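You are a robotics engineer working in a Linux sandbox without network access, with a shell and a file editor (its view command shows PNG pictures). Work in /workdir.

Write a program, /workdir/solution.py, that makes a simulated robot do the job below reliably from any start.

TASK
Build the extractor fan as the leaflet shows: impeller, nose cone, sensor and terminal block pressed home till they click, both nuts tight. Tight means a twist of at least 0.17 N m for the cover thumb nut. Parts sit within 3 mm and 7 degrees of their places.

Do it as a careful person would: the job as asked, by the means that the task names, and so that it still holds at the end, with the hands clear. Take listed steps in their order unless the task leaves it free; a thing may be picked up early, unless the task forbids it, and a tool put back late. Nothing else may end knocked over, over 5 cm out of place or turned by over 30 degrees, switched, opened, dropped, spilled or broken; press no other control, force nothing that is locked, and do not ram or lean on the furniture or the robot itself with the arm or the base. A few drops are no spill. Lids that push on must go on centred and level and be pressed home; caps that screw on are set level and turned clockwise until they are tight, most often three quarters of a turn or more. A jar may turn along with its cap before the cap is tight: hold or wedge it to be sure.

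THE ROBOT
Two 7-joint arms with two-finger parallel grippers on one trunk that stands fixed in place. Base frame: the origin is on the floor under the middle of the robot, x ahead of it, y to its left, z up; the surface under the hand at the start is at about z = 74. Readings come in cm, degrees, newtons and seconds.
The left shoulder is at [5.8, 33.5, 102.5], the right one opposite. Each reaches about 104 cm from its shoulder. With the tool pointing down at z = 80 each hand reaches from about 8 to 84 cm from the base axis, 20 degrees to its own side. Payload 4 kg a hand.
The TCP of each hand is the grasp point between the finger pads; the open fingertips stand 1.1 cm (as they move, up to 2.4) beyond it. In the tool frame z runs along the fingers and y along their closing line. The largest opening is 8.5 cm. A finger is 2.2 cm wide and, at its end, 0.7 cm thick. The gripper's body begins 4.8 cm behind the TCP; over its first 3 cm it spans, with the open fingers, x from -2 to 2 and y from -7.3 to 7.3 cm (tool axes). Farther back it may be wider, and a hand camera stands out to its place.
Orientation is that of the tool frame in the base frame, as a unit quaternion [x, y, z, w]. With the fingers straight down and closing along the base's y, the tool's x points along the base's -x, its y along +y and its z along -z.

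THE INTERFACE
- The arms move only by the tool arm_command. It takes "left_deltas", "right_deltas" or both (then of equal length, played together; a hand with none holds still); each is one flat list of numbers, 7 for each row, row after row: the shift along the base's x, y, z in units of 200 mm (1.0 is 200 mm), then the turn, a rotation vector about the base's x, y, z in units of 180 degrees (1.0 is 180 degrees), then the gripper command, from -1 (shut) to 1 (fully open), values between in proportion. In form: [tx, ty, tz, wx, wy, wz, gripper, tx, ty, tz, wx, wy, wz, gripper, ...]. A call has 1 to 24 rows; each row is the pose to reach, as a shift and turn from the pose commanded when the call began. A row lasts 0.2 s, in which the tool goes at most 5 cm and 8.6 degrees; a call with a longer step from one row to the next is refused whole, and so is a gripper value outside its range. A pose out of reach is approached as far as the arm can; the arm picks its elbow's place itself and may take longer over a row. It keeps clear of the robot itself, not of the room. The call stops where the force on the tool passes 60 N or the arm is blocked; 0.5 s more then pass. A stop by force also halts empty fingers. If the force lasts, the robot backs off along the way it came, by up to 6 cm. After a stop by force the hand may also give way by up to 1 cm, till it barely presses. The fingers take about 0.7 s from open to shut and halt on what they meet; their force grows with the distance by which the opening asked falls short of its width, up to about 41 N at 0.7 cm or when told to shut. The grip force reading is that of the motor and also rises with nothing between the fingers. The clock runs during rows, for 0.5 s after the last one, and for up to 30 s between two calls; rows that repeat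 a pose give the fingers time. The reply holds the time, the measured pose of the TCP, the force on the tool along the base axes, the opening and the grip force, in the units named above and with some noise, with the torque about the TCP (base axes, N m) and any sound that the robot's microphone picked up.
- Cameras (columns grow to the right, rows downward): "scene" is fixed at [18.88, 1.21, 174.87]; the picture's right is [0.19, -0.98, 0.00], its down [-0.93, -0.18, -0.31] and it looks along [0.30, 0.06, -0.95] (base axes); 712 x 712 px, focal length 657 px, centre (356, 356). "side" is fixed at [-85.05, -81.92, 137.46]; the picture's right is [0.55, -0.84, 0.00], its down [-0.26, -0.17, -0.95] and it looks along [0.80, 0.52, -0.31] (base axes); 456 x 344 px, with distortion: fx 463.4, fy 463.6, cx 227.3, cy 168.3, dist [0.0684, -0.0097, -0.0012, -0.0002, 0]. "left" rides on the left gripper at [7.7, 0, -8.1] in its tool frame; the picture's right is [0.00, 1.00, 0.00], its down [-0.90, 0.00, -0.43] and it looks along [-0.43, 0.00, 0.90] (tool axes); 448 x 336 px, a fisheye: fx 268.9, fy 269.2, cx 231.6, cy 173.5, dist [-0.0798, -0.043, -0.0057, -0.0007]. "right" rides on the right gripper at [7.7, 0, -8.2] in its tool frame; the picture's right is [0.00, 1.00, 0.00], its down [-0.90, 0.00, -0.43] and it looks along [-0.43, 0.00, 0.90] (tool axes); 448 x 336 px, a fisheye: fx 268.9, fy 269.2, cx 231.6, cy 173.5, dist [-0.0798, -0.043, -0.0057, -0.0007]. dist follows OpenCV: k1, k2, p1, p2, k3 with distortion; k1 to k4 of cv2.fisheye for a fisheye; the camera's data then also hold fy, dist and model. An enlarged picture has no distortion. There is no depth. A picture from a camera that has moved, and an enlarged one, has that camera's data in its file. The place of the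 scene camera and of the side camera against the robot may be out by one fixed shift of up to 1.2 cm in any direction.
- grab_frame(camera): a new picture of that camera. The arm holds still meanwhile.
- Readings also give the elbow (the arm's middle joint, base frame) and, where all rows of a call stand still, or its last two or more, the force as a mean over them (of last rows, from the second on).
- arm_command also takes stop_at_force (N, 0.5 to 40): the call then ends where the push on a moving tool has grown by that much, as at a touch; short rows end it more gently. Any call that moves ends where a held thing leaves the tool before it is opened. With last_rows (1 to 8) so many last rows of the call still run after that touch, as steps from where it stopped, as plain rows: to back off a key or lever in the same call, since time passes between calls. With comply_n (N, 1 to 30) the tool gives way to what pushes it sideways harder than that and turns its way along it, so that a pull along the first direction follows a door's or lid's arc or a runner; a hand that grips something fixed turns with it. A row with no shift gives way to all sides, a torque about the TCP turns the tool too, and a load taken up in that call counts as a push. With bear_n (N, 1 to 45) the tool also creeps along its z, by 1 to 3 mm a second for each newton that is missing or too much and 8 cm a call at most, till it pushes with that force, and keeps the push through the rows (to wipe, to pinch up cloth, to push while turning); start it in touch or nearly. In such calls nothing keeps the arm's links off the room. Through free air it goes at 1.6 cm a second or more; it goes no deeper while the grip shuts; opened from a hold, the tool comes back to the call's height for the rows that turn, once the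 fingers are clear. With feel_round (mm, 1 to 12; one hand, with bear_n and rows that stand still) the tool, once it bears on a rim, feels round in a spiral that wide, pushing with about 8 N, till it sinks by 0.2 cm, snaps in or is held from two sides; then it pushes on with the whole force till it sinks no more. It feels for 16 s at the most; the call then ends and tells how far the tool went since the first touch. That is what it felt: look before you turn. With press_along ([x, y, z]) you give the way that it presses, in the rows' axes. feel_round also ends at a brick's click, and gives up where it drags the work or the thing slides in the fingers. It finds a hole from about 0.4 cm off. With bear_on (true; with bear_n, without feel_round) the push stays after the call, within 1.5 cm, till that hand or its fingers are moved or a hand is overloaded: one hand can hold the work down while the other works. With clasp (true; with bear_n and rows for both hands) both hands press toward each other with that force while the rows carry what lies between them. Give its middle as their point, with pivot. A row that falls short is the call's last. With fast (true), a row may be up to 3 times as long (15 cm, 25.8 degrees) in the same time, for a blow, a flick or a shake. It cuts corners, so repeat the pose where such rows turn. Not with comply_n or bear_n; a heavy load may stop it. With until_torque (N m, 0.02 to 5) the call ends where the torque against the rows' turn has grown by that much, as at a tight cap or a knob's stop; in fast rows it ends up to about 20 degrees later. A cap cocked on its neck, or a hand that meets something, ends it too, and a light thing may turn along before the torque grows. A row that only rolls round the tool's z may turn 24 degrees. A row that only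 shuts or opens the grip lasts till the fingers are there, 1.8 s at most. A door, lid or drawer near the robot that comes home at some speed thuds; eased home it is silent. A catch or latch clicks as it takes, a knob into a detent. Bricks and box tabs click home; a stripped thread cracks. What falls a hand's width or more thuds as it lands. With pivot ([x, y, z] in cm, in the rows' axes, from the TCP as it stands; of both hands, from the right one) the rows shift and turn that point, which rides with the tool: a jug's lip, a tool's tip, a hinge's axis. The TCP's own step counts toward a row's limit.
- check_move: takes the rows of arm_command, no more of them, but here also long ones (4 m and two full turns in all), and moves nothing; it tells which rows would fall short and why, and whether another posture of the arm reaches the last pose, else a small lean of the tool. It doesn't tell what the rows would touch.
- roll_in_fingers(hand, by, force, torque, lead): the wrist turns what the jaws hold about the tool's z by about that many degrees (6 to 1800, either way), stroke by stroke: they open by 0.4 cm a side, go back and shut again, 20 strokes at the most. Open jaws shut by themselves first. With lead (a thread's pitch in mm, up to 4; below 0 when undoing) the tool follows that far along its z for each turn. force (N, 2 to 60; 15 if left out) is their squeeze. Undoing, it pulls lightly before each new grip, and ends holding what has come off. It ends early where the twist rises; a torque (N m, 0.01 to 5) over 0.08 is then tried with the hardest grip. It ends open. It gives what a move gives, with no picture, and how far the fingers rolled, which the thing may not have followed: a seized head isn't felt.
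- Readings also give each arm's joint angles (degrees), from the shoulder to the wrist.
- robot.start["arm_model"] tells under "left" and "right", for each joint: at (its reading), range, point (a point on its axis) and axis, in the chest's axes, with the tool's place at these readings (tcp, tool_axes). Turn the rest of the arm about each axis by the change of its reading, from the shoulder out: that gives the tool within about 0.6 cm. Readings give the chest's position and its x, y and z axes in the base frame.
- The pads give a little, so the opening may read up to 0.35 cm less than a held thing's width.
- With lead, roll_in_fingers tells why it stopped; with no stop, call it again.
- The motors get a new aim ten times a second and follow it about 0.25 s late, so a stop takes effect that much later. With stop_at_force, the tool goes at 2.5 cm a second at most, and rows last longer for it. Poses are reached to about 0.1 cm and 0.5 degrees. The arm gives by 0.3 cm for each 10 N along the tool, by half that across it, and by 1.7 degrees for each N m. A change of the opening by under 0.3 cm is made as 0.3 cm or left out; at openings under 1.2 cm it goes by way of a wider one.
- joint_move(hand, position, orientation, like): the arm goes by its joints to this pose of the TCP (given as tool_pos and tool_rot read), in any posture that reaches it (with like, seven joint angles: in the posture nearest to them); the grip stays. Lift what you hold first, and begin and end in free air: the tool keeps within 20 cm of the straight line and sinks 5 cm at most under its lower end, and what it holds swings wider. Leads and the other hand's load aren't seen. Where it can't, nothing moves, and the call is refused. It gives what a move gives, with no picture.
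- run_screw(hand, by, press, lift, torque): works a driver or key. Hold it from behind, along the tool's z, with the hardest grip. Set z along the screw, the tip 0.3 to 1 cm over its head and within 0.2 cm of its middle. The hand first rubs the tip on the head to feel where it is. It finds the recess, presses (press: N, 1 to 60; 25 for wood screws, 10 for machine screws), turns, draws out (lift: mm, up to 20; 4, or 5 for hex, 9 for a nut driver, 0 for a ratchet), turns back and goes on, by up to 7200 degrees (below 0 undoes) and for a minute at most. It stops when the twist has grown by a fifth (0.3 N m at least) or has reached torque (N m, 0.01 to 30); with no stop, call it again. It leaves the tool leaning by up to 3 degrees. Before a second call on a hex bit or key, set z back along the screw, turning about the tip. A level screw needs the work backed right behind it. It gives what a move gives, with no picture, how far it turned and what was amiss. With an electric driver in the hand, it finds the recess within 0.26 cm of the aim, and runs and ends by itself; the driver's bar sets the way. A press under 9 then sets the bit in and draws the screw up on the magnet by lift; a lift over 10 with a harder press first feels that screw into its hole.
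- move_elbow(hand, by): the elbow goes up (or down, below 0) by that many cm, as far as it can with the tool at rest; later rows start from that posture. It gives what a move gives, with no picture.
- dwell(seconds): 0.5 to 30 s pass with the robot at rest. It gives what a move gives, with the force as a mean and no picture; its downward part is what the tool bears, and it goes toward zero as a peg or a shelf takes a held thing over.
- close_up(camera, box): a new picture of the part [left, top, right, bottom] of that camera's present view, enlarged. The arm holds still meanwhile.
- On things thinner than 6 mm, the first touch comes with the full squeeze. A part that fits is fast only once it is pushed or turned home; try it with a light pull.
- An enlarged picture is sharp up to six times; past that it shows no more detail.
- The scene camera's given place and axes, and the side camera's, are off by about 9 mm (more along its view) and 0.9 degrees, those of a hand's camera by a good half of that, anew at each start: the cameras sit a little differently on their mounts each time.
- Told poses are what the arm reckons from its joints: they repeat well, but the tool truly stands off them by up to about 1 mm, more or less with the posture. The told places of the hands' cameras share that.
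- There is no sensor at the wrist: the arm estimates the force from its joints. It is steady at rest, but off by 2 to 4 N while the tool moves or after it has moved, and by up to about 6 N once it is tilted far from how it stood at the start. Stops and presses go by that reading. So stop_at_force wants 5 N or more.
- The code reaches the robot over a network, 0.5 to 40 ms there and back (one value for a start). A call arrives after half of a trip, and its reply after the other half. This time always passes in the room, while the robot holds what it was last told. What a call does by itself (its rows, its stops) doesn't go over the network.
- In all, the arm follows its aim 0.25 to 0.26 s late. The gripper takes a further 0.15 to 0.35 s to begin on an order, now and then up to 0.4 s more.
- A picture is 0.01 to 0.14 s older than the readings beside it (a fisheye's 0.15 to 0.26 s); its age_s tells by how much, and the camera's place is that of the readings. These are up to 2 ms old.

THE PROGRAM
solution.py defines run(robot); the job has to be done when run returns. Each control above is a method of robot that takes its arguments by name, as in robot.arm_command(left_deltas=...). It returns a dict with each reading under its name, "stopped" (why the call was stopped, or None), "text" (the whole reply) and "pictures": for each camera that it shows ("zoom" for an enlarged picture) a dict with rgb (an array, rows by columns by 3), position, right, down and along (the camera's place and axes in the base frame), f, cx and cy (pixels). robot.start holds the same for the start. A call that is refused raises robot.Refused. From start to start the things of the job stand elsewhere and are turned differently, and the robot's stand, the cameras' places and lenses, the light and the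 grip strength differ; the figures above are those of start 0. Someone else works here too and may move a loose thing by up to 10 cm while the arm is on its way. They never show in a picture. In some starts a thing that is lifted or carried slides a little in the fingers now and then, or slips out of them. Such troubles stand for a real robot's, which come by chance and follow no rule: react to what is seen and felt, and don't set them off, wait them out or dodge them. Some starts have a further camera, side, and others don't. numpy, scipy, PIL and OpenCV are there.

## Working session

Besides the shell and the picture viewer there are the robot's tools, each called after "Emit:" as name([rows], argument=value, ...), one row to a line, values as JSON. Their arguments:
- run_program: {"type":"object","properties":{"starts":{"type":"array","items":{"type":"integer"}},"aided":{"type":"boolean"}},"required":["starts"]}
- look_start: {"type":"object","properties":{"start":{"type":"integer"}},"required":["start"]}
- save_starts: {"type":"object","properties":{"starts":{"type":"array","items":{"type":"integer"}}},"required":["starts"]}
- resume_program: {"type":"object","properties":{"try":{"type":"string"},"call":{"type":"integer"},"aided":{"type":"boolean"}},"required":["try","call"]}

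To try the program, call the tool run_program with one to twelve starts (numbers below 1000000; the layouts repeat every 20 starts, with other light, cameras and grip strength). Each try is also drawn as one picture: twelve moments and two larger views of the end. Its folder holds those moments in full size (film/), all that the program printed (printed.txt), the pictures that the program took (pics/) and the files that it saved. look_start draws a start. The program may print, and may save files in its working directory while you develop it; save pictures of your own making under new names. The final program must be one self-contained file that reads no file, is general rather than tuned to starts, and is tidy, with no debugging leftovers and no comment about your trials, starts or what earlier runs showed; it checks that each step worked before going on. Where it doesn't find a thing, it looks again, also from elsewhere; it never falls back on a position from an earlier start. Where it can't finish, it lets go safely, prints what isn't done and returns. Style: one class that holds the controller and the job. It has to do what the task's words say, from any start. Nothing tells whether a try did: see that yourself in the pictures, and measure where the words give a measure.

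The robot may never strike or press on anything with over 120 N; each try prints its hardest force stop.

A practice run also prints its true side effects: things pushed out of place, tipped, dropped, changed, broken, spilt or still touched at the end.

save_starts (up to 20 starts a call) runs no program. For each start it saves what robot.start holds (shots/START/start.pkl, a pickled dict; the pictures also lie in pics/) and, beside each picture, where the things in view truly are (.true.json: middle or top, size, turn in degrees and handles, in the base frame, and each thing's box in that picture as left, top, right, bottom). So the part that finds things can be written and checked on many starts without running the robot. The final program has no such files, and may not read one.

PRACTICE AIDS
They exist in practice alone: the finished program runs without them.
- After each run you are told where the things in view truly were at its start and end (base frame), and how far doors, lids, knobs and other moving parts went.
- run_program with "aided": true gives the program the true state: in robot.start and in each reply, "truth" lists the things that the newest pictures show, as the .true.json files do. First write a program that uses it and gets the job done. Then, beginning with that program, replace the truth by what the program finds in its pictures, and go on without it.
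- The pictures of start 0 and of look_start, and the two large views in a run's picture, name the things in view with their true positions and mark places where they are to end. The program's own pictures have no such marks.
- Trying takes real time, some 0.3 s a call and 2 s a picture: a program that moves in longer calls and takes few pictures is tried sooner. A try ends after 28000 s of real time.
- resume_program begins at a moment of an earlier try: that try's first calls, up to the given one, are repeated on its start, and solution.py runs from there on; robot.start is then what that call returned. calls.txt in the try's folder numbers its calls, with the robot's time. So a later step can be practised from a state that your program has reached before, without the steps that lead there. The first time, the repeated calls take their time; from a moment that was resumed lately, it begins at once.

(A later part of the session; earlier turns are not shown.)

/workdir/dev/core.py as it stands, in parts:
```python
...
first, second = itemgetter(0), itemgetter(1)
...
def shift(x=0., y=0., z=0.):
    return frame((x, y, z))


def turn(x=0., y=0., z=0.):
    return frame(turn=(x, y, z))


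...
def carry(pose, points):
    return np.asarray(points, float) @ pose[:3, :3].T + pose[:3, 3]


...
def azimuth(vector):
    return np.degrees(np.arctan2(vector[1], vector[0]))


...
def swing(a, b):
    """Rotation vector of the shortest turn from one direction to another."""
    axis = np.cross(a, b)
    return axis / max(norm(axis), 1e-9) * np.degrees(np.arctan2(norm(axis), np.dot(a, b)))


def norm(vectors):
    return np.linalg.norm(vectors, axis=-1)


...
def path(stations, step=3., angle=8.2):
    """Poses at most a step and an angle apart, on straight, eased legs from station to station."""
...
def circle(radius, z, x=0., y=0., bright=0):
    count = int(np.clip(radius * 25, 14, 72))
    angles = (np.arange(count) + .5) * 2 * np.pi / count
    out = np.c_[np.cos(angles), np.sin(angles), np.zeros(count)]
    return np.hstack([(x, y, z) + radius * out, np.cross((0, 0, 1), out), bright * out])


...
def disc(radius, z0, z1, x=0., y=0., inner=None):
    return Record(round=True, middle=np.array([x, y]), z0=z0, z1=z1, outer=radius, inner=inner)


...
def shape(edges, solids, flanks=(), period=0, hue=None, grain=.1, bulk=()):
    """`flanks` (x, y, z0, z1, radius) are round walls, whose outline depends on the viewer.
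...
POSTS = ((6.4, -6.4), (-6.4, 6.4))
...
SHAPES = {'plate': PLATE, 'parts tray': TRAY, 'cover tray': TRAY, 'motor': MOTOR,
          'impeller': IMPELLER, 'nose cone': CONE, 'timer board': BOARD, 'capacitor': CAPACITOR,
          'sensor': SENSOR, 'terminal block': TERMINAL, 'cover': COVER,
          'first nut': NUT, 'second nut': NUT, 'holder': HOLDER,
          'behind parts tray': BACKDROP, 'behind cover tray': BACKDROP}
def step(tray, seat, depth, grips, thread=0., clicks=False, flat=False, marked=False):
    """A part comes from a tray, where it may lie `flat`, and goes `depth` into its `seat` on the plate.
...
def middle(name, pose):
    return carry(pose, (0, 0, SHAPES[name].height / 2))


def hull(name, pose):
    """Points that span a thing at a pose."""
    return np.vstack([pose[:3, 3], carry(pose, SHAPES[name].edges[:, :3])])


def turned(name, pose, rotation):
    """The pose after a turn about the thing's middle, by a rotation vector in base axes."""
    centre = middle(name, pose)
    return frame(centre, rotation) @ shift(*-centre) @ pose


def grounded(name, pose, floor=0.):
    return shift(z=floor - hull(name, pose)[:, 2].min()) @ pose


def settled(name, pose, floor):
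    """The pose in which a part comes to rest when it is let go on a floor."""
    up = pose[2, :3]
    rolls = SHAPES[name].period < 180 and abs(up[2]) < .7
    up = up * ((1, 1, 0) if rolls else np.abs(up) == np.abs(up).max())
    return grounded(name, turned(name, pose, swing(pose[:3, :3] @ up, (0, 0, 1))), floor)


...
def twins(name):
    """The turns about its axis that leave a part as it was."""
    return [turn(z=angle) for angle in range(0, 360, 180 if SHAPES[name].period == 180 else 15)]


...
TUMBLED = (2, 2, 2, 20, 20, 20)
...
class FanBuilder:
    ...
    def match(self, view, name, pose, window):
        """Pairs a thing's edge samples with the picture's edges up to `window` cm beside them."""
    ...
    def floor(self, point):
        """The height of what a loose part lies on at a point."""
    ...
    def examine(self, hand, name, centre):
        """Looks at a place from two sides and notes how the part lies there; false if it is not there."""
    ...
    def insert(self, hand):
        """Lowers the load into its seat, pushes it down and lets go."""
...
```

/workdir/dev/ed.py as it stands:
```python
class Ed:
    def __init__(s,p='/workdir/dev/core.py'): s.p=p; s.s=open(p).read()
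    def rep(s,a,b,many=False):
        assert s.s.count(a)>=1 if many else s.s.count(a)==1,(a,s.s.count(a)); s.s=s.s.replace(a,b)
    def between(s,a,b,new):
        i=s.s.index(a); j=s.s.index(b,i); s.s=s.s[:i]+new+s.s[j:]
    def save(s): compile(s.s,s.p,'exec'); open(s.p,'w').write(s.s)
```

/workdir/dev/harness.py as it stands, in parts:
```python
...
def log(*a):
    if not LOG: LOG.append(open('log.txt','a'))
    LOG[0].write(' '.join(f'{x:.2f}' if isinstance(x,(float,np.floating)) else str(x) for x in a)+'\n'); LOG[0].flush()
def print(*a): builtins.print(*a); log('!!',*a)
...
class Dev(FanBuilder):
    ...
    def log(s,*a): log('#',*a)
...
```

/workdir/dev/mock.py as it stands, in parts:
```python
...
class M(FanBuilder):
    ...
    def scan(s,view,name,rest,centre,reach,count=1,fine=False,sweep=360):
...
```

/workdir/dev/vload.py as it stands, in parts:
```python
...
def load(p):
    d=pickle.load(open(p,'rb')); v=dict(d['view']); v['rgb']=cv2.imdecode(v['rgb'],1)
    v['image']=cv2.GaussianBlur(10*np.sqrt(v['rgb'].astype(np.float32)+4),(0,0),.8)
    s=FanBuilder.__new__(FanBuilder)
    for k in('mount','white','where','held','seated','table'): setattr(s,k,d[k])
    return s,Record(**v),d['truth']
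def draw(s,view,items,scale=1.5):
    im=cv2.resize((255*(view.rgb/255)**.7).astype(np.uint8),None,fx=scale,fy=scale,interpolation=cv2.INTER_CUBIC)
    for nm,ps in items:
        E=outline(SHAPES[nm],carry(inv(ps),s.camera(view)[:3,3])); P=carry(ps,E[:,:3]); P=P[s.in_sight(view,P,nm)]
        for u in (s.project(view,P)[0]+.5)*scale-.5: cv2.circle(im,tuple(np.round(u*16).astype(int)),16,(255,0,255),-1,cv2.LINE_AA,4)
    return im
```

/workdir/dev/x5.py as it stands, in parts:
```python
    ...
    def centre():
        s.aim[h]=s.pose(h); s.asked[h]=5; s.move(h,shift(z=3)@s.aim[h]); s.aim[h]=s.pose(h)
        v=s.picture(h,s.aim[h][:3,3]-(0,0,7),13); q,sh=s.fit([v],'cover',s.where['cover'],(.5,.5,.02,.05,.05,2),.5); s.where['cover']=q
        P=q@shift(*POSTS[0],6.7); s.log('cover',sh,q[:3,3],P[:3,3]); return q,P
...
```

```bash
cd /workdir/runs/034_start17 && ls d*.jpg | tr '\n' ' '; sed -n '/^60 dwell/,/^122 /p' log.txt | cut -c1-210 | sed 's/ q=\[[^]]*\]//; s/ T=\[[^]]*\]//' | head -120
```

```text
d0007.jpg d0031.jpg d0035.jpg d0059.jpg d0063.jpg d0068.jpg d0076.jpg d0079.jpg d0086.jpg d0089.jpg d0105.jpg d0108.jpg d0112.jpg d0117.jpg d0120.jpg d0127.jpg d0130.jpg d0136.jpg d0143.jpg d0146.jpg d0159.jpg d0162.jpg d0166.jpg d0171.jpg d0174.jpg d0282.jpg d0285.jpg d0289.jpg d0294.jpg d0297.jpg d0316.jpg d0319.jpg d0323.jpg 60 dwell {'seconds': 0.5}
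# MARK install motor 60 t 155.90 cpu 69.58
# choose present left motor seating_grasps 1.21 open 5.20 hd -21 lean 0 strain 0.00
# choose pick left motor seating_grasps 1.21 open 5.20 hd -21 lean 0 strain 0.00
61 arm_command {'left_deltas': 12} t=161.5 pos=[40.02, 34.38, 81.93] F=[0.5, 0.5, -1.4] w=5.23 g=0.0
62 dwell {'seconds': 0.5}
63 close_up {'camera': 'left', 'box': [165, 128, 292, 256]}
# fit[measure] motor 0.90 [-0.08  0.02  0.  ] [-0.  -0.   0.4] | err[-0.01  0.01  0.03] yaw=97.0 tilt=0 foot=74.4
# fit[measure] motor 0.43 [-0.38 -0.15  0.  ] [ 0.  -0.   0.1] | err[ 0.22 -0.04  0.03] yaw=97.0 tilt=0 foot=74.4
# fit[measure] motor 0.20 [-0.18 -0.07  0.  ] [-0.  -0.   3.3] | err[0.13 0.42 0.03] yaw=97.0 tilt=0 foot=74.4
# fit[measure] motor 0.89 [ 0.16 -0.47  0.  ] [-0.  -0.  -2.3] | err[-0.02  0.02  0.03] yaw=97.0 tilt=0 foot=74.4
# fit[measure] motor 0.25 [0.02 0.06 0.  ] [-0.  -0.   3.7] | err[-0.45  0.17  0.03] yaw=97.0 tilt=0 foot=74.4
# fit[measure] motor 0.88 [0.35 0.37 0.  ] [-0.  -0.   2.2] | err[-0.01  0.01  0.03] yaw=97.0 tilt=0 foot=74.4
# fit[measure] motor 0.22 [-0.09  0.21  0.  ] [ 0.   0.  -0.3] | err[-0.03 -0.34  0.03] yaw=97.0 tilt=0 foot=74.4
# fit[measure] motor 0.42 [-0.3   0.25  0.  ] [-0.  0. -0.] | err[ 0.19 -0.1   0.03] yaw=97.0 tilt=0 foot=74.4
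# fit[measure] motor 0.20 [0.21 0.07 0.  ] [ 0.  -0.  -4.5] | err[1.32 0.19 0.03] yaw=97.0 tilt=0 foot=74.4
# fit[measure] motor 0.15 [ 0.13 -0.05  0.  ] [-0.  -0.   5.3] | err[1.06 0.54 0.03] yaw=97.0 tilt=0 foot=74.4
# fit[measure] motor 0.15 [ 0.1   0.14 -0.  ] [-0.   0.   0.4] | err[0.66 1.06 0.03] yaw=97.0 tilt=0 foot=74.4
# fit[measure] motor 0.14 [-0.09 -0.2  -0.  ] [0.  0.  0.7] | err[-0.03  0.84  0.02] yaw=97.0 tilt=0 foot=74.4
# fit[measure] motor 0.15 [-0.21 -0.12 -0.  ] [ 0.   0.  -2.4] | err[-0.64  0.8   0.02] yaw=97.0 tilt=0 foot=74.4
# fit[measure] motor 0.29 [-0.07 -0.21  0.  ] [-0.   0.   0.8] | err[-0.87  0.38  0.03] yaw=97.0 tilt=0 foot=74.4
# fit[measure] motor 0.32 [0.1  0.24 0.  ] [-0.   0.  -2.5] | err[-0.88  0.36  0.03] yaw=97.0 tilt=0 foot=74.4
# fit[measure] motor 0.15 [ 0.02 -0.02  0.  ] [-0.  -0.   0.1] | err[-0.9  -0.4   0.03] yaw=97.0 tilt=0 foot=74.4
# fit[measure] motor 0.19 [-0.24 -0.05  0.  ] [ 0.   0.  -0.9] | err[-0.87 -0.84  0.03] yaw=97.0 tilt=0 foot=74.4
# fit[measure] motor 0.13 [-0.1  -0.14  0.  ] [0.  0.  1.3] | err[-0.28 -1.17  0.03] yaw=97.0 tilt=0 foot=74.4
# fit[measure] motor 0.13 [-0.06 -0.11  0.  ] [ 0. -0. -1.] | err[ 0.25 -1.14  0.03] yaw=97.0 tilt=0 foot=74.4
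# fit[measure] motor 0.17 [-0.13 -0.07  0.  ] [ 0.   0.  -0.7] | err[ 0.62 -0.86  0.03] yaw=97.0 tilt=0 foot=74.4
# fit[measure] motor 0.16 [-0.04  0.04 -0.  ] [0.  0.  1.9] | err[ 1.   -0.34  0.02] yaw=97.0 tilt=0 foot=74.4
64 arm_command {'left_deltas': 1} t=164.9 pos=[39.94, 34.48, 81.98] F=[0.7, 0.5, -1.5] w=5.23 g=0.0
65 arm_command {'left_deltas': 12, 'stop_at_force': 10} t=167.8 pos=[39.89, 34.41, 77.65] F=[0.1, 1.6, -0.6] w=5.23 g=0.1
66 arm_command {'left_deltas': 1} t=169.7 pos=[39.89, 34.44, 77.67] F=[-0.1, 1.4, -0.6] w=3.74 g=39.1
67 dwell {'seconds': 0.5}
68 close_up {'camera': 'left', 'box': [160, 162, 297, 300]}
# fit[pick] motor 0.86 [-0.02  0.    0.  ] [-0. -0.  0.] | err[-0.04  0.01  0.03] yaw=97.0 tilt=0 foot=74.4
69 arm_command {'left_deltas': 3} t=172.0 pos=[39.87, 34.42, 79.72] F=[-0.2, 1.7, -2.4] w=3.74 g=39.2
70 dwell {'seconds': 0.5}
# MARK insert 70 t 173.00 cpu 73.91
71 arm_command {'left_deltas': 21} t=175.8 pos=[42.6, 24.74, 84.24] F=[0.2, -0.1, -0.9] w=2.15 g=1.0 || stopped in row 11 (left hand): the h
!! Trouble: the motor left the fingers.
72 arm_command {'left_deltas': 1} t=177.0 pos=[42.59, 24.73, 84.23] F=[-0.1, -0.1, -0.9] w=3.12 g=0.1
73 arm_command {'left_deltas': 4} t=178.3 pos=[42.59, 24.72, 88.25] F=[-0.3, 0.3, -0.5] w=3.12 g=0.0
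74 arm_command {'left_deltas': 11} t=181.1 pos=[41.25, 9.64, 107.2] F=[0.4, 0.3, -0.3] w=8.46 g=0.1
75 dwell {'seconds': 0.5}
76 close_up {'camera': 'left', 'box': [124, 24, 339, 248]}
# scan[find_plate] plate [0.73 0.25] | err[-0.03 -0.01  0.08] yaw=-91.0 tilt=0 foot=74.0
# fit[find_plate] plate 0.89 [ 0.01 -0.03  0.  ] [-0.  -0.   0.5] | err[-0.02 -0.03  0.08] yaw=-91.0 tilt=0 foot=74.0
77 arm_command {'left_deltas': 12} t=194.4 pos=[44.28, 36.61, 107.19] F=[-0.2, -0.7, -1.0] w=8.46 g=0.1
78 dwell {'seconds': 0.5}
79 close_up {'camera': 'left', 'box': [123, 24, 339, 248]}
# scan[find_tray] parts tray [0.97 0.62] | err[-0.02  0.17 -0.07] yaw=-98.0 tilt=0 foot=74.0
# fit[find_tray] parts tray 0.99 [ 0.12 -0.02 -0.01] [-0.  0. -1.] | err[ 0.1   0.14 -0.08] yaw=-98.0 tilt=0 foot=74.0
# scan[<genexpr>] impeller [1.51 0.77 0.77] | err[-0.1   0.04  0.05] yaw=63.0 tilt=0 foot=74.4
# fit[take_stock] impeller 0.89 [ 0.02 -0.05 -0.  ] [ 0.  -0.  -0.3] | err[-0.08 -0.01  0.05] yaw=63.0 tilt=0 foot=74.4
# scan[<genexpr>] timer board [0.91 0.53 0.27] | err[-0.2   0.14  0.03] yaw=-98.0 tilt=0 foot=74.4
# fit[take_stock] timer board 0.80 [ 0.19 -0.15 -0.  ] [-0.   0.  -3.4] | err[-0.02 -0.    0.03] yaw=-98.0 tilt=0 foot=74.4
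# scan[<genexpr>] motor [0.53 0.46 0.27] | err[ 6.1  -2.96  0.43] yaw=55.0 tilt=136 foot=72.9
# scan[<genexpr>] terminal block [1.75 1.23 0.51] | err[-0.1  -0.16  0.01] yaw=164.0 tilt=90 foot=74.4
# fit[take_stock] terminal block 0.84 [ 0.06  0.14 -0.  ] [-0.   0.  -1.9] | err[-0.04 -0.02  0.01] yaw=164.0 tilt=90 foot=74.4
# scan[<genexpr>] capacitor [1.37 0.85 0.57] | err[-0.    0.04  0.03] yaw=-98.0 tilt=0 foot=74.4
# fit[take_stock] capacitor 0.79 [-0.02  0.04 -0.  ] [ 0.  -0.   3.9] | err[-0.02  0.08  0.03] yaw=-98.0 tilt=0 foot=74.4
# scan[<genexpr>] sensor [1.74 1.13 0.66] | err[-0.    0.04  0.01] yaw=-154.0 tilt=90 foot=74.4
# fit[take_stock] sensor 0.95 [-0.07 -0.07 -0.  ] [-0.   0.  -1.2] | err[-0.08 -0.03  0.  ] yaw=-154.0 tilt=90 foot=74.4
# scan[<genexpr>] nose cone [0.95 0.8  0.41] | err[-0.    0.14  0.08] yaw=0.0 tilt=0 foot=74.4
# fit[take_stock] nose cone 0.84 [-0.02 -0.12  0.  ] [-0.  0.  6.] | err[-0.02  0.03  0.08] yaw=0.0 tilt=0 foot=74.4
80 dwell {'seconds': 0.5}
# MARK install motor 80 t 209.60 cpu 96.65
81 arm_command {'left_deltas': 6} t=211.3 pos=[37.08, 24.73, 107.22] F=[-0.1, 1.1, -1.1] w=8.46 g=0.1
82 dwell {'seconds': 0.5}
83 close_up {'camera': 'left', 'box': [124, 23, 339, 248]}
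# scan[<genexpr>] motor [0.48 0.43 0.42] | err[ 5.97 -3.39  0.03] yaw=55.0 tilt=136 foot=72.9
# scan[<genexpr>] motor [0.47 0.45 0.36] | err[18.47 -7.29  0.02] yaw=55.0 tilt=136 foot=72.9
# scan[<genexpr>] motor [0.59 0.52 0.43] | err[-0.33  0.41  0.03] yaw=55.0 tilt=136 foot=72.9
84 arm_command {'left_deltas': 11} t=222.7 pos=[39.76, 32.52, 83.6] F=[0.2, 0.9, -0.4] w=8.46 g=0.1
85 dwell {'seconds': 0.5}
86 close_up {'camera': 'left', 'box': [173, 161, 285, 274]}
87 arm_command {'left_deltas': 15} t=227.8 pos=[39.31, 27.84, 83.64] F=[0.6, 1.1, 0.0] w=8.46 g=0.0
88 dwell {'seconds': 0.5}
89 close_up {'camera': 'left', 'box': [173, 161, 285, 274]}
# EXAMINE motor [37.17 30.51 76.33] True [(0.88, -0.72), (0.39, -0.91), (0.38, -0.97), (0.34, -0.98), (0.32, 0.48), (0.32, -0.99), (0.31, -0.06), (0.31, -0.82)] rest [(0.32, -1.0)] | err[-0.01  0.07 -0.01] yaw=
# choose present left motor turning_grasps 11.60 open 5.20 hd -34 lean 13 strain 1
# UNWIND-no: SHOVE motor
90 arm_command {'left_deltas': 11} t=242.4 pos=[33.99, 29.11, 83.11] F=[1.7, 1.5, -0.5] w=0.0 g=32.2
91 arm_command {'left_deltas': 23, 'stop_at_force': 6} t=247.6 pos=[33.96, 29.18, 77.87] F=[0.7, 0.4, 0.4] w=0.0 g=31.8
92 arm_command {'left_deltas': 10, 'stop_at_force': 8} t=250.1 pos=[36.15, 29.67, 77.88] F=[0.5, -0.1, -0.3] w=0.0 g=30.2
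93 arm_command {'left_deltas': 4} t=251.4 pos=[36.15, 29.67, 80.93] F=[-0.1, -0.3, -0.8] w=0.0 g=32.0
94 arm_command {'left_deltas': 12} t=254.6 pos=[37.39, 28.31, 107.26] F=[0.3, -0.1, -0.8] w=8.5 g=0.0
95 dwell {'seconds': 0.5}
96 close_up {'camera': 'left', 'box': [111, 39, 330, 261]}
# scan[<genexpr>] motor [0.52 0.5  0.31] | err[0.17 1.25 0.43] yaw=88.0 tilt=137 foot=73.0
# scan[<genexpr>] motor [0.44 0.43 0.39] | err[10.17 -6.35  0.42] yaw=88.0 tilt=137 foot=73.0
# scan[<genexpr>] motor [0.73 0.61 0.49] | err[0.37 0.65 0.43] yaw=88.0 tilt=137 foot=73.0
97 arm_command {'left_deltas': 11} t=265.5 pos=[41.88, 33.11, 83.59] F=[0.3, 1.0, -0.6] w=8.5 g=0.1
98 dwell {'seconds': 0.5}
99 close_up {'camera': 'left', 'box': [173, 161, 285, 274]}
100 arm_command {'left_deltas': 15} t=270.6 pos=[41.6, 28.41, 83.62] F=[0.0, 1.5, 0.8] w=8.5 g=0.1
101 dwell {'seconds': 0.5}
102 close_up {'camera': 'left', 'box': [172, 162, 284, 274]}
# EXAMINE motor [39.37 31.05 76.33] False [(0.55, -0.87), (0.43, -0.81), (0.4, 0.89), (0.4, 0.85), (0.39, -0.91), (0.37, -0.99), (0.35, -0.86), (0.34, 0.91)] rest [(0.35, 0.33)]
103 arm_command {'left_deltas': 11} t=278.6 pos=[44.63, 17.52, 83.76] F=[0.3, 1.5, -1.0] w=8.5 g=0.0
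104 dwell {'seconds': 0.5}
105 close_up {'camera': 'left', 'box': [173, 162, 285, 274]}
106 arm_command {'left_deltas': 15} t=283.8 pos=[42.58, 13.34, 83.71] F=[0.2, 0.4, -0.3] w=8.5 g=0.1
107 dwell {'seconds': 0.5}
108 close_up {'camera': 'left', 'box': [172, 161, 285, 275]}
# EXAMINE motor [41.47 16.55 76.43] True [(0.59, -0.7), (0.59, -0.74), (0.57, -0.68), (0.55, -0.62), (0.53, -0.77), (0.47, -0.62), (0.39, -0.53), (0.36, -0.82)] rest [(0.0, 0.0)] | err[  2.52 -21.36  11.87] yaw
# choose present left motor turning_grasps 2.85 open 5.20 hd 99 lean 14 strain 0.84
# choose pick left motor turning_grasps 2.85 open 5.20 hd 99 lean 14 strain 0.84
109 arm_command {'left_deltas': 17} t=296.5 pos=[42.87, 10.86, 94.45] F=[-0.3, 2.0, 1.0] w=5.23 g=0.1
110 arm_command {'left_deltas': 16} t=300.2 pos=[43.28, 7.25, 94.72] F=[-0.1, 0.2, -0.7] w=5.23 g=0.1
111 dwell {'seconds': 0.5}
112 close_up {'camera': 'left', 'box': [170, 119, 288, 238]}
# fit[measure] motor 0.28 [ 0.32 -0.13  0.  ] [0.  0.  1.1] | err[  2.85 -21.49  11.87] yaw=88.0 tilt=137 foot=73.0
# fit[measure] motor 0.26 [-0.22 -0.33  0.  ] [ 0.   0.  21.6] | err[  2.84 -21.57  11.87] yaw=88.0 tilt=137 foot=73.0
# fit[measure] motor 0.26 [-0.23 -0.18  0.  ] [0.  0.  6.7] | err[  2.53 -21.04  11.87] yaw=88.0 tilt=137 foot=73.0
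# fit[measure] motor 0.25 [ 0.2  -0.09  0.  ] [ 0.   0.  -0.8] | err[  2.48 -20.95  11.87] yaw=88.0 tilt=137 foot=73.0
# fit[measure] motor 0.20 [ 0.16 -0.31 -0.  ] [-0.  -0.  21.7] | err[  2.15 -21.55  11.87] yaw=88.0 tilt=137 foot=73.0
# fit[measure] motor 0.27 [ 0.21 -0.11 -0.  ] [-0.  -0.  21.7] | err[  2.3  -21.81  11.87] yaw=88.0 tilt=137 foot=73.0
# fit[measure] motor 0.25 [-0.21  0.09  0.  ] [ 0.   0.  21.4] | err[  2.31 -21.81  11.87] yaw=88.0 tilt=137 foot=73.0
# fit[measure] motor 0.28 [ 0.08  0.04 -0.  ] [-0.  -0.   7.2] | err[  3.04 -21.66  11.87] yaw=88.0 tilt=137 foot=73.0
# fit[measure] motor 0.35 [0.16 0.09 0.  ] [ -0.   -0.  -12.3] | err[  3.72 -21.14  11.87] yaw=88.0 tilt=137 foot=73.0
```

```bash
cd /workdir && cat dev/vload.py dev/vw.py mont.py
```

```text
import sys,pickle,cv2,numpy as np
sys.path[:0]=['/workdir/dev']
import core; from core import *
np.set_printoptions(precision=2,suppress=True,linewidth=200,legacy='1.25')
def load(p):
    d=pickle.load(open(p,'rb')); v=dict(d['view']); v['rgb']=cv2.imdecode(v['rgb'],1)
    v['image']=cv2.GaussianBlur(10*np.sqrt(v['rgb'].astype(np.float32)+4),(0,0),.8)
    s=FanBuilder.__new__(FanBuilder)
    for k in('mount','white','where','held','seated','table'): setattr(s,k,d[k])
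    return s,Record(**v),d['truth']
def draw(s,view,items,scale=1.5):
    im=cv2.resize((255*(view.rgb/255)**.7).astype(np.uint8),None,fx=scale,fy=scale,interpolation=cv2.INTER_CUBIC)
    for nm,ps in items:
        E=outline(SHAPES[nm],carry(inv(ps),s.camera(view)[:3,3])); P=carry(ps,E[:,:3]); P=P[s.in_sight(view,P,nm)]
        for u in (s.project(view,P)[0]+.5)*scale-.5: cv2.circle(im,tuple(np.round(u*16).astype(int)),16,(255,0,255),-1,cv2.LINE_AA,4)
    return im
"""vw.py OUT cols size view.pkl... : raw views montage"""
import sys,pickle,cv2,numpy as np
sys.path[:0]=['/workdir/dev']
from PIL import Image
def load(p):
    d=pickle.load(open(p,'rb')); d['view']['rgb']=cv2.imdecode(d['view']['rgb'],1); return d
if __name__=='__main__':
    out,cols,size=sys.argv[1],int(sys.argv[2]),int(sys.argv[3]); L=sys.argv[4:]
    M=Image.new('RGB',(cols*size,-(-len(L)//cols)*size))
    for i,p in enumerate(L):
        im=load(p)['view']['rgb']; im=(255*(im/255)**.7).astype(np.uint8); M.paste(Image.fromarray(im).resize((size,size),Image.LANCZOS),(i%cols*size,i//cols*size))
    M.save(out)
import sys
from PIL import Image, ImageDraw
out,cols,size=sys.argv[1],int(sys.argv[2]),int(sys.argv[3])
fs=sys.argv[4:]
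ims=[Image.open(f).convert('RGB') for f in fs]
w=size;h=max(int(size*i.size[1]/i.size[0]) for i in ims)
rows=(len(ims)+cols-1)//cols
M=Image.new('RGB',(w*cols,h*rows))
for k,i in enumerate(ims):
    i=i.resize((w,int(w*i.size[1]/i.size[0])),Image.LANCZOS)
    ImageDraw.Draw(i).text((3,3),fs[k].split('/')[-1],fill=(255,255,0))
    M.paste(i,((k%cols)*w,(k//cols)*h))
M.save(out)
```

```bash
cd /workdir/runs/034_start17 && python3 ../../dev/vw.py /tmp/a.png 4 400 view0083.pkl view0086.pkl view0089.pkl view0096.pkl view0099.pkl view0102.pkl view0127.pkl view0130.pkl && python3 ../../mont.py /tmp/b.png 4 400 d0086.jpg d0089.jpg d0127.jpg d0130.jpg d0105.jpg d0108.jpg d0282.jpg d0285.jpg
```

```text
(no output)
```

View /tmp/a.png

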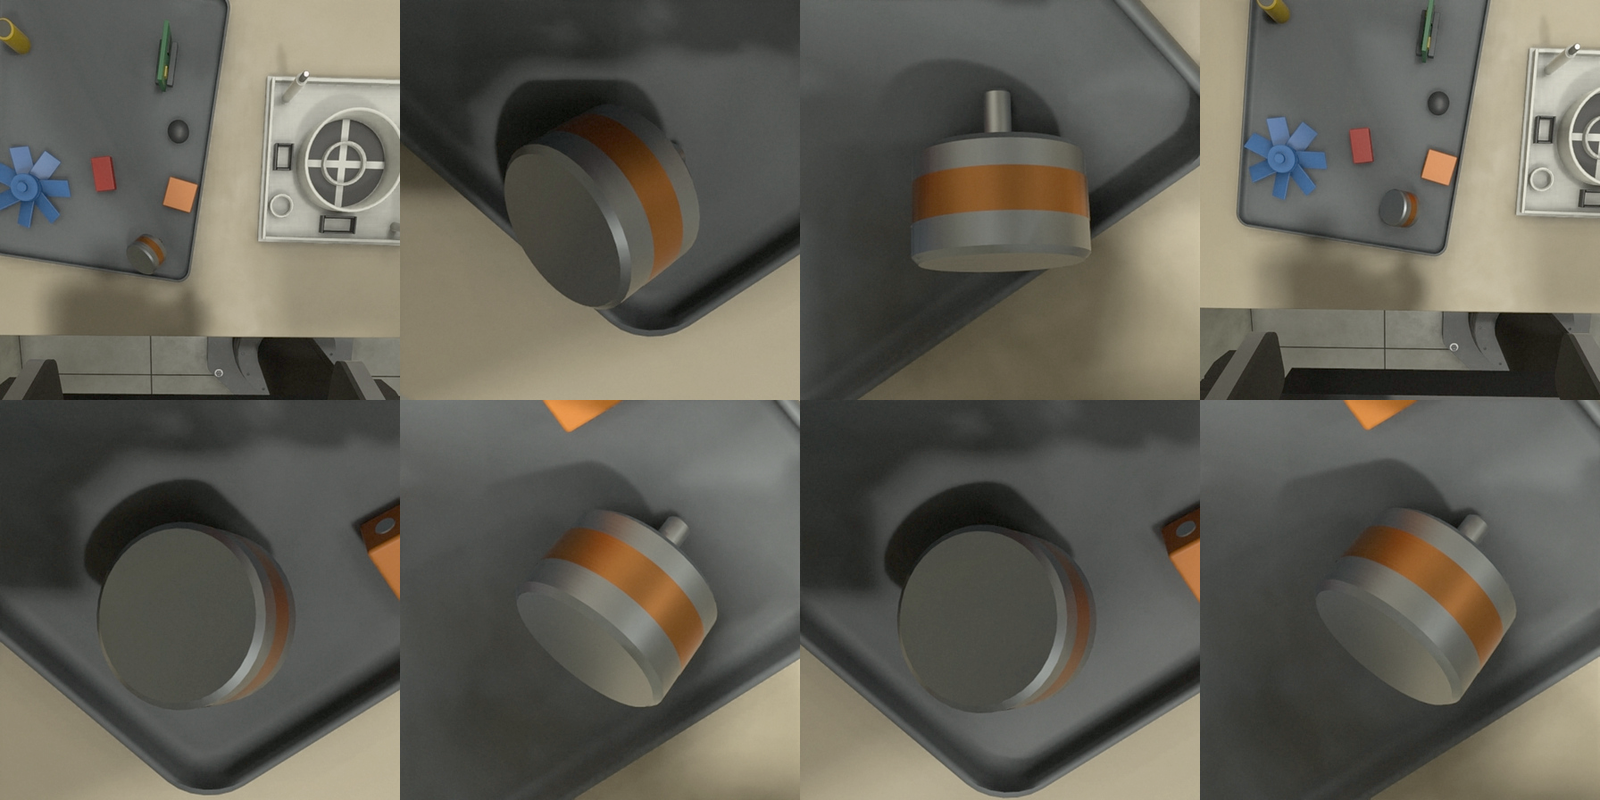

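View /tmp/b.png

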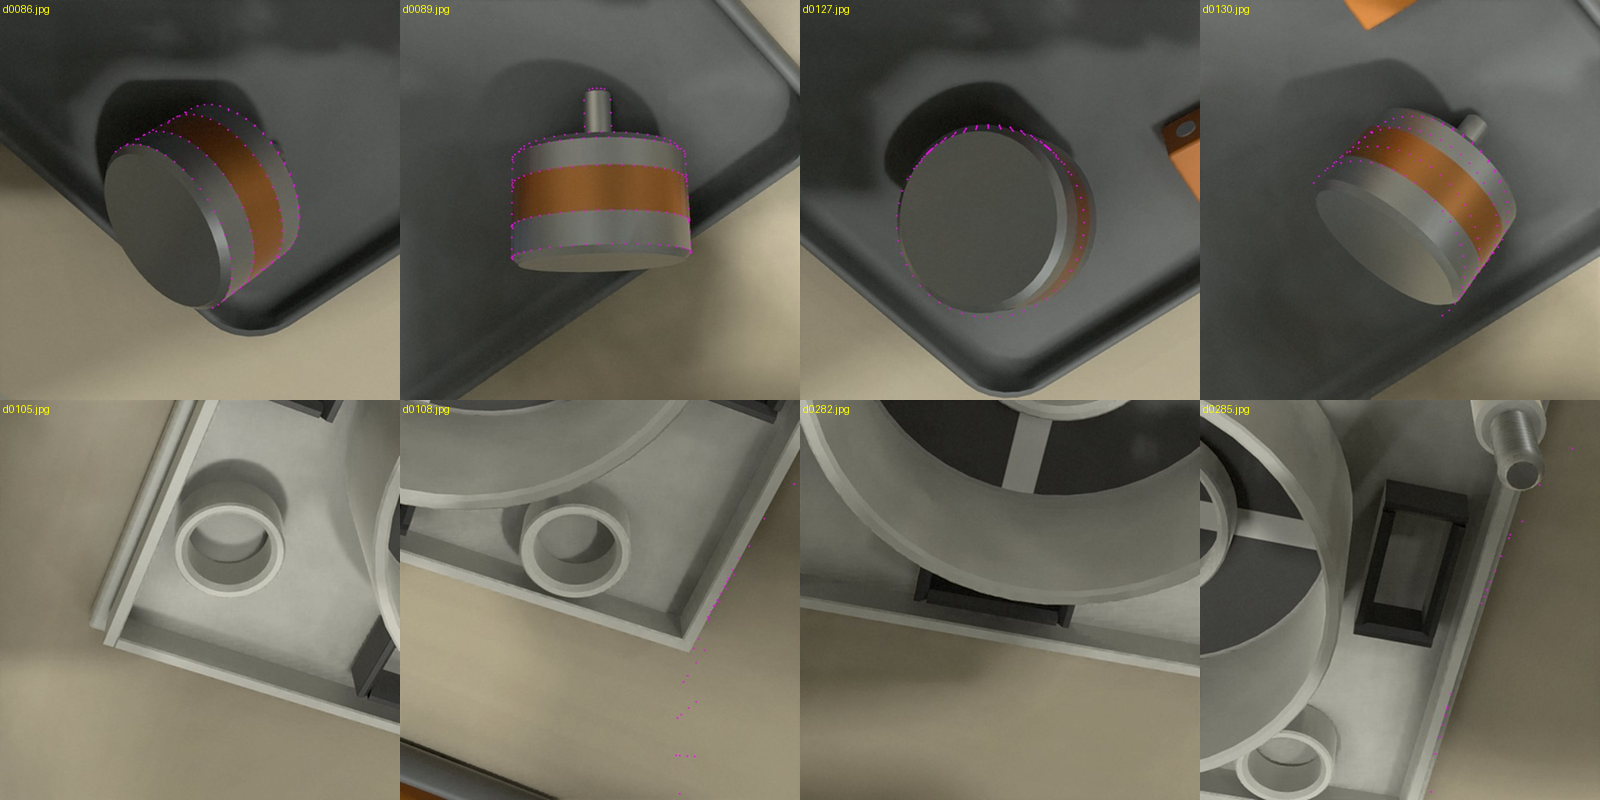

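```bash
cd /workdir; cat > /tmp/e.py <<'EOF'
import sys; sys.path.insert(0,'/workdir/dev')
from ed import Ed
e=Ed()
e.between('MOTOR = shape(','BLADE = ','''MOTOR = shape(
    [circle(1.9, z) for z in (.14, .79, 1.68, 2.24)]
    + [circle(1.75, 0), circle(1.75, 2.39), circle(.5, 2.56), circle(.22, 3.8)],
    [disc(1.9, .14, 2.24), disc(1.75, 0, 2.39), disc(.5, 0, 2.56), disc(.3, 0, 3.8)],
    [(0, 0, .1, 2.24, 1.9), (0, 0, 2.56, 3.7, .3)])

''')
e.between('def step(tray, seat','def middle(name','''def step(tray, seat, depth, grips, tilts, thread=0., clicks=False, marked=False):
    """A part comes from a tray and goes `depth` into its `seat` on the plate.

    Its `grips` are (heading, width, height of the fingertips). It can rest at any of the `tilts`, and
    comes at the first. A nut has that much `thread` to run down. A `marked` part shows which way up it
    belongs only by the look of its top face.
    """
    return Record(tray=tray, seat=seat, depth=depth, grips=grips, tilts=tilts, thread=thread, clicks=clicks,
                  marked=marked)


STEPS = {
    'motor': step('parts tray', shift(z=.535), .76, [(0, 3.8, 1.05)], (0, 90, 137)),
    'impeller': step('parts tray', shift(z=3.1), 1.25, [(0, 2.78, 1.25)], (0, 157), clicks=True),
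    'nose cone': step('parts tray', shift(z=5.12), .65, [(0, 2.2, .2)], (0, 90, 180), clicks=True),
    'timer board': step('parts tray', shift(6.4, 1.2, .5), 1, [(0, 5, 2.6)], (0, 90)),
    'capacitor': step('parts tray', shift(-6.3, -4.5, .5), 1, [(0, 1.8, 2)], (0, 90, 180), marked=True),
    'sensor': step('parts tray', shift(-6.4, .5, .5), 1, [(0, 2, 2.1)], (90, 0), clicks=True, marked=True),
    'terminal block': step('parts tray', shift(0, -6.35, .5) @ turn(z=90), 1, [(0, 3, 1.8)], (90, 0),
                           clicks=True, marked=True),
    'cover': step('cover tray', shift(z=.5), 1.5, [(0, 3.4, 6.95), (90, 3.4, 6.95)], (0,)),
    'first nut': step('cover tray', shift(*POSTS[0], 7.29), 1, [(0, 2.5, 1.1)], (0, 54, 90, 180), thread=.58),
    'second nut': step('cover tray', shift(*POSTS[1], 7.29), 1, [(0, 2.5, 1.1)], (0, 54, 90, 180), thread=.58),
}


def is_round(name):
    return SHAPES[name].period < 180


''')
e.between('def settled(name, pose, floor):','def twins(name):','''def settled(name, pose, floor):
    """The pose in which a part comes to rest when it is let go on a floor."""
    up = pose[2, :3]
    ups = np.vstack([np.eye(3), -np.eye(3)])
    if is_round(name):
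        ups = [(turn(z=azimuth(up)) @ turn(y=tilt))[:3, 2] for tilt in STEPS[name].tilts]
    return grounded(name, turned(name, pose, swing(pose[:3, :3] @ max(ups, key=up.dot), (0, 0, 1))), floor)


def rests(name):
    """The ways in which a part can lie on a level floor."""
    on_edge = [turn(x=90)] if STEPS[name].marked and not is_round(name) else []
    return [grounded(name, pose) for pose in [turn(y=tilt) for tilt in STEPS[name].tilts] + on_edge]


''')
e.save()
EOF
python3 /tmp/e.py; cat > dev/g13.py <<'EOF'
"""g13.py run... : redo every examine offline"""
from vload import *
import re,time,glob
from PIL import Image
TN={'motor':'fan motor','impeller':'impeller','nose cone':'nose cone','timer board':'timer board','capacitor':'capacitor','sensor':'humidity sensor','terminal block':'terminal block','cover':'fan cover'}
def cases(run):
    N=[]
    for l in open(f'/workdir/runs/{run}/log.txt'):
        m=re.match(r'(\d+) close_up',l)
        if m: N.append(int(m[1]))
        m=re.match(r'# EXAMINE ([a-z ]+) \[([^\]]*)\] (True|False) \[\(',l)
        if m: yield m[1],np.array(m[2].split(),float),N[-2:],m[3]
if __name__=='__main__':
  for run in sys.argv[1:]:
    seen=[]
    for name,c,N,was in cases(run):
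        s,v1,T=load(f'/workdir/runs/{run}/view{N[1]:04d}.pkl'); v0=load(f'/workdir/runs/{run}/view{N[0]:04d}.pkl')[1]
        V=iter([v0,v1]); s.look=lambda *a:next(V); s.bearing=lambda *a:0; s.where.pop(name,None)
        L=T['nuts'] if 'nut' in name else [T[TN[name]]]; t=min(L,key=lambda t:norm(c-t['centre'])); there=norm((c-t['centre'])[:2])
        F=[]; f0=s.fit
        def fit(*a,**k): r=f0(*a,**k); F.append(r); return r
        s.fit=fit; t0=time.process_time(); r=s.examine('left',name,c); dt=time.process_time()-t0
        sh=sorted([round(float(x[1]),2) for x in F if norm(middle(name,x[0])-c)<4])[::-1]
        msg=f'{run} {N[1]} {name} off={there:.1f} was={was} now={r} {sh[:4]} {dt:.0f}s'
        if r:
            p=s.where[name]; msg+=f" err={norm(middle(name,p)-t['centre']):.2f} tilt={np.degrees(np.arccos(np.clip(p[2,2],-1,1))):.0f}/{t['tilt']}"
            Image.fromarray(np.hstack([draw(s,v,[(name,p)],1) for v in(v0,v1)])).save(f'/tmp/ex_{run}_{N[1]}.jpg')
        print(msg,flush=True)
EOF
cat > /tmp/e.py <<'EOF'
import sys; sys.path.insert(0,'/workdir/dev')
from ed import Ed
e=Ed()
e.between('''        among_parts = norm((centre''','''        resting, resting_share''','''        taken = [middle(other, pose) for other, pose in self.where.items() if SHAPES[other] is SHAPES[name]]

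        def best_fits(guesses):
            fits = [self.fit(views, name, guess, TUMBLED, .6) for guess in guesses]
            return sorted(((pose, share) for pose, share in fits if norm(middle(name, pose) - centre) < 5
                           and hull(name, pose)[:, 2].min() > self.table - .4
                           and all(norm(middle(name, pose) - point) > 1.5 for point in taken)),
                          key=second, reverse=True)[:3]

        among_parts = norm((centre - self.where['plate'][:3, 3])[:2]) < 10
        guesses = [self.scan(view, name, rest, np.r_[centre[:2], floor + lift], 2.5, fine=True)[0][1]
                   for view, rest, lift in product(views, rests(name), range(5 if among_parts else 2))]
        guesses += [turned(name, guess, (0, 0, 180)) for guess in guesses if abs(guess[2, 2]) < .5]
        tips = [carry(turn(z=way), (20, 0, 0)) for way in range(0, 360, 60)] + [(0, 0, 0)]
        fits = best_fits(turned(name, pose, tip) for pose, _ in best_fits(guesses) for tip in tips)
        pose, share = fits[0] if fits else (None, 0)
        if share < .55:
            return False
''')
e.save()
EOF
python3 /tmp/e.py; cd dev; export OMP_NUM_THREADS=1; timeout 560 python3 g13.py 034_start17
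```

```text
034_start17 89 motor off=0.5 was=True now=True [0.91, 0.91, 0.9, 0.9] 6s err=0.07 tilt=136/136
034_start17 102 motor off=0.7 was=False now=True [0.91, 0.9, 0.9, 0.9] 6s err=0.10 tilt=137/137
034_start17 108 motor off=14.1 was=True now=False [0.38, 0.35, 0.34, 0.32] 13s
034_start17 130 motor off=0.7 was=True now=True [0.89, 0.89, 0.89, 0.88] 6s err=0.06 tilt=137/137
034_start17 156 motor off=0.8 was=False now=True [0.92, 0.91, 0.91, 0.91] 6s err=0.08 tilt=137/137
034_start17 162 motor off=14.2 was=True now=False [0.33, 0.32, 0.32, 0.31] 13s
034_start17 184 motor off=22.1 was=False now=False [0.39, 0.38, 0.38, 0.38] 13s
034_start17 190 motor off=27.1 was=False now=False [0.33, 0.32, 0.31, 0.31] 6s
034_start17 196 motor off=28.4 was=False now=False [0.39, 0.37, 0.34, 0.32] 12s
034_start17 205 motor off=1.3 was=False now=True [0.9, 0.9, 0.9, 0.9] 6s err=0.08 tilt=137/137
034_start17 211 motor off=23.4 was=False now=False [0.35, 0.34, 0.34, 0.34] 6s
034_start17 217 motor off=4.3 was=False now=False [0.49, 0.39, 0.39, 0.37] 6s
034_start17 226 motor off=24.1 was=False now=False [0.38, 0.38, 0.38, 0.38] 12s
034_start17 232 motor off=29.2 was=False now=False [0.35, 0.35, 0.34, 0.33] 12s
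034_start17 242 motor off=25.6 was=False now=False [0.27, 0.27, 0.27, 0.27] 6s
034_start17 248 motor off=27.2 was=False now=False [0.29, 0.29, 0.28, 0.28] 6s
034_start17 254 motor off=18.2 was=False now=False [0.27, 0.26, 0.22, 0.22] 6s
034_start17 263 motor off=16.1 was=False now=False [0.24, 0.24, 0.23, 0.22] 6s
034_start17 270 motor off=16.6 was=False now=False [0.33, 0.33, 0.25, 0.25] 6s
034_start17 276 motor off=16.1 was=False now=False [0.31, 0.31, 0.3, 0.29] 6s
034_start17 285 motor off=20.6 was=True now=False [0.39, 0.39, 0.33, 0.32] 12s
034_start17 307 motor off=22.4 was=False now=False [0.4, 0.39, 0.38, 0.38] 12s
034_start17 313 motor off=24.7 was=False now=False [0.39, 0.39, 0.39, 0.38] 13s
034_start17 319 motor off=20.8 was=True now=False [0.31, 0.3, 0.3, 0.29] 13s
```

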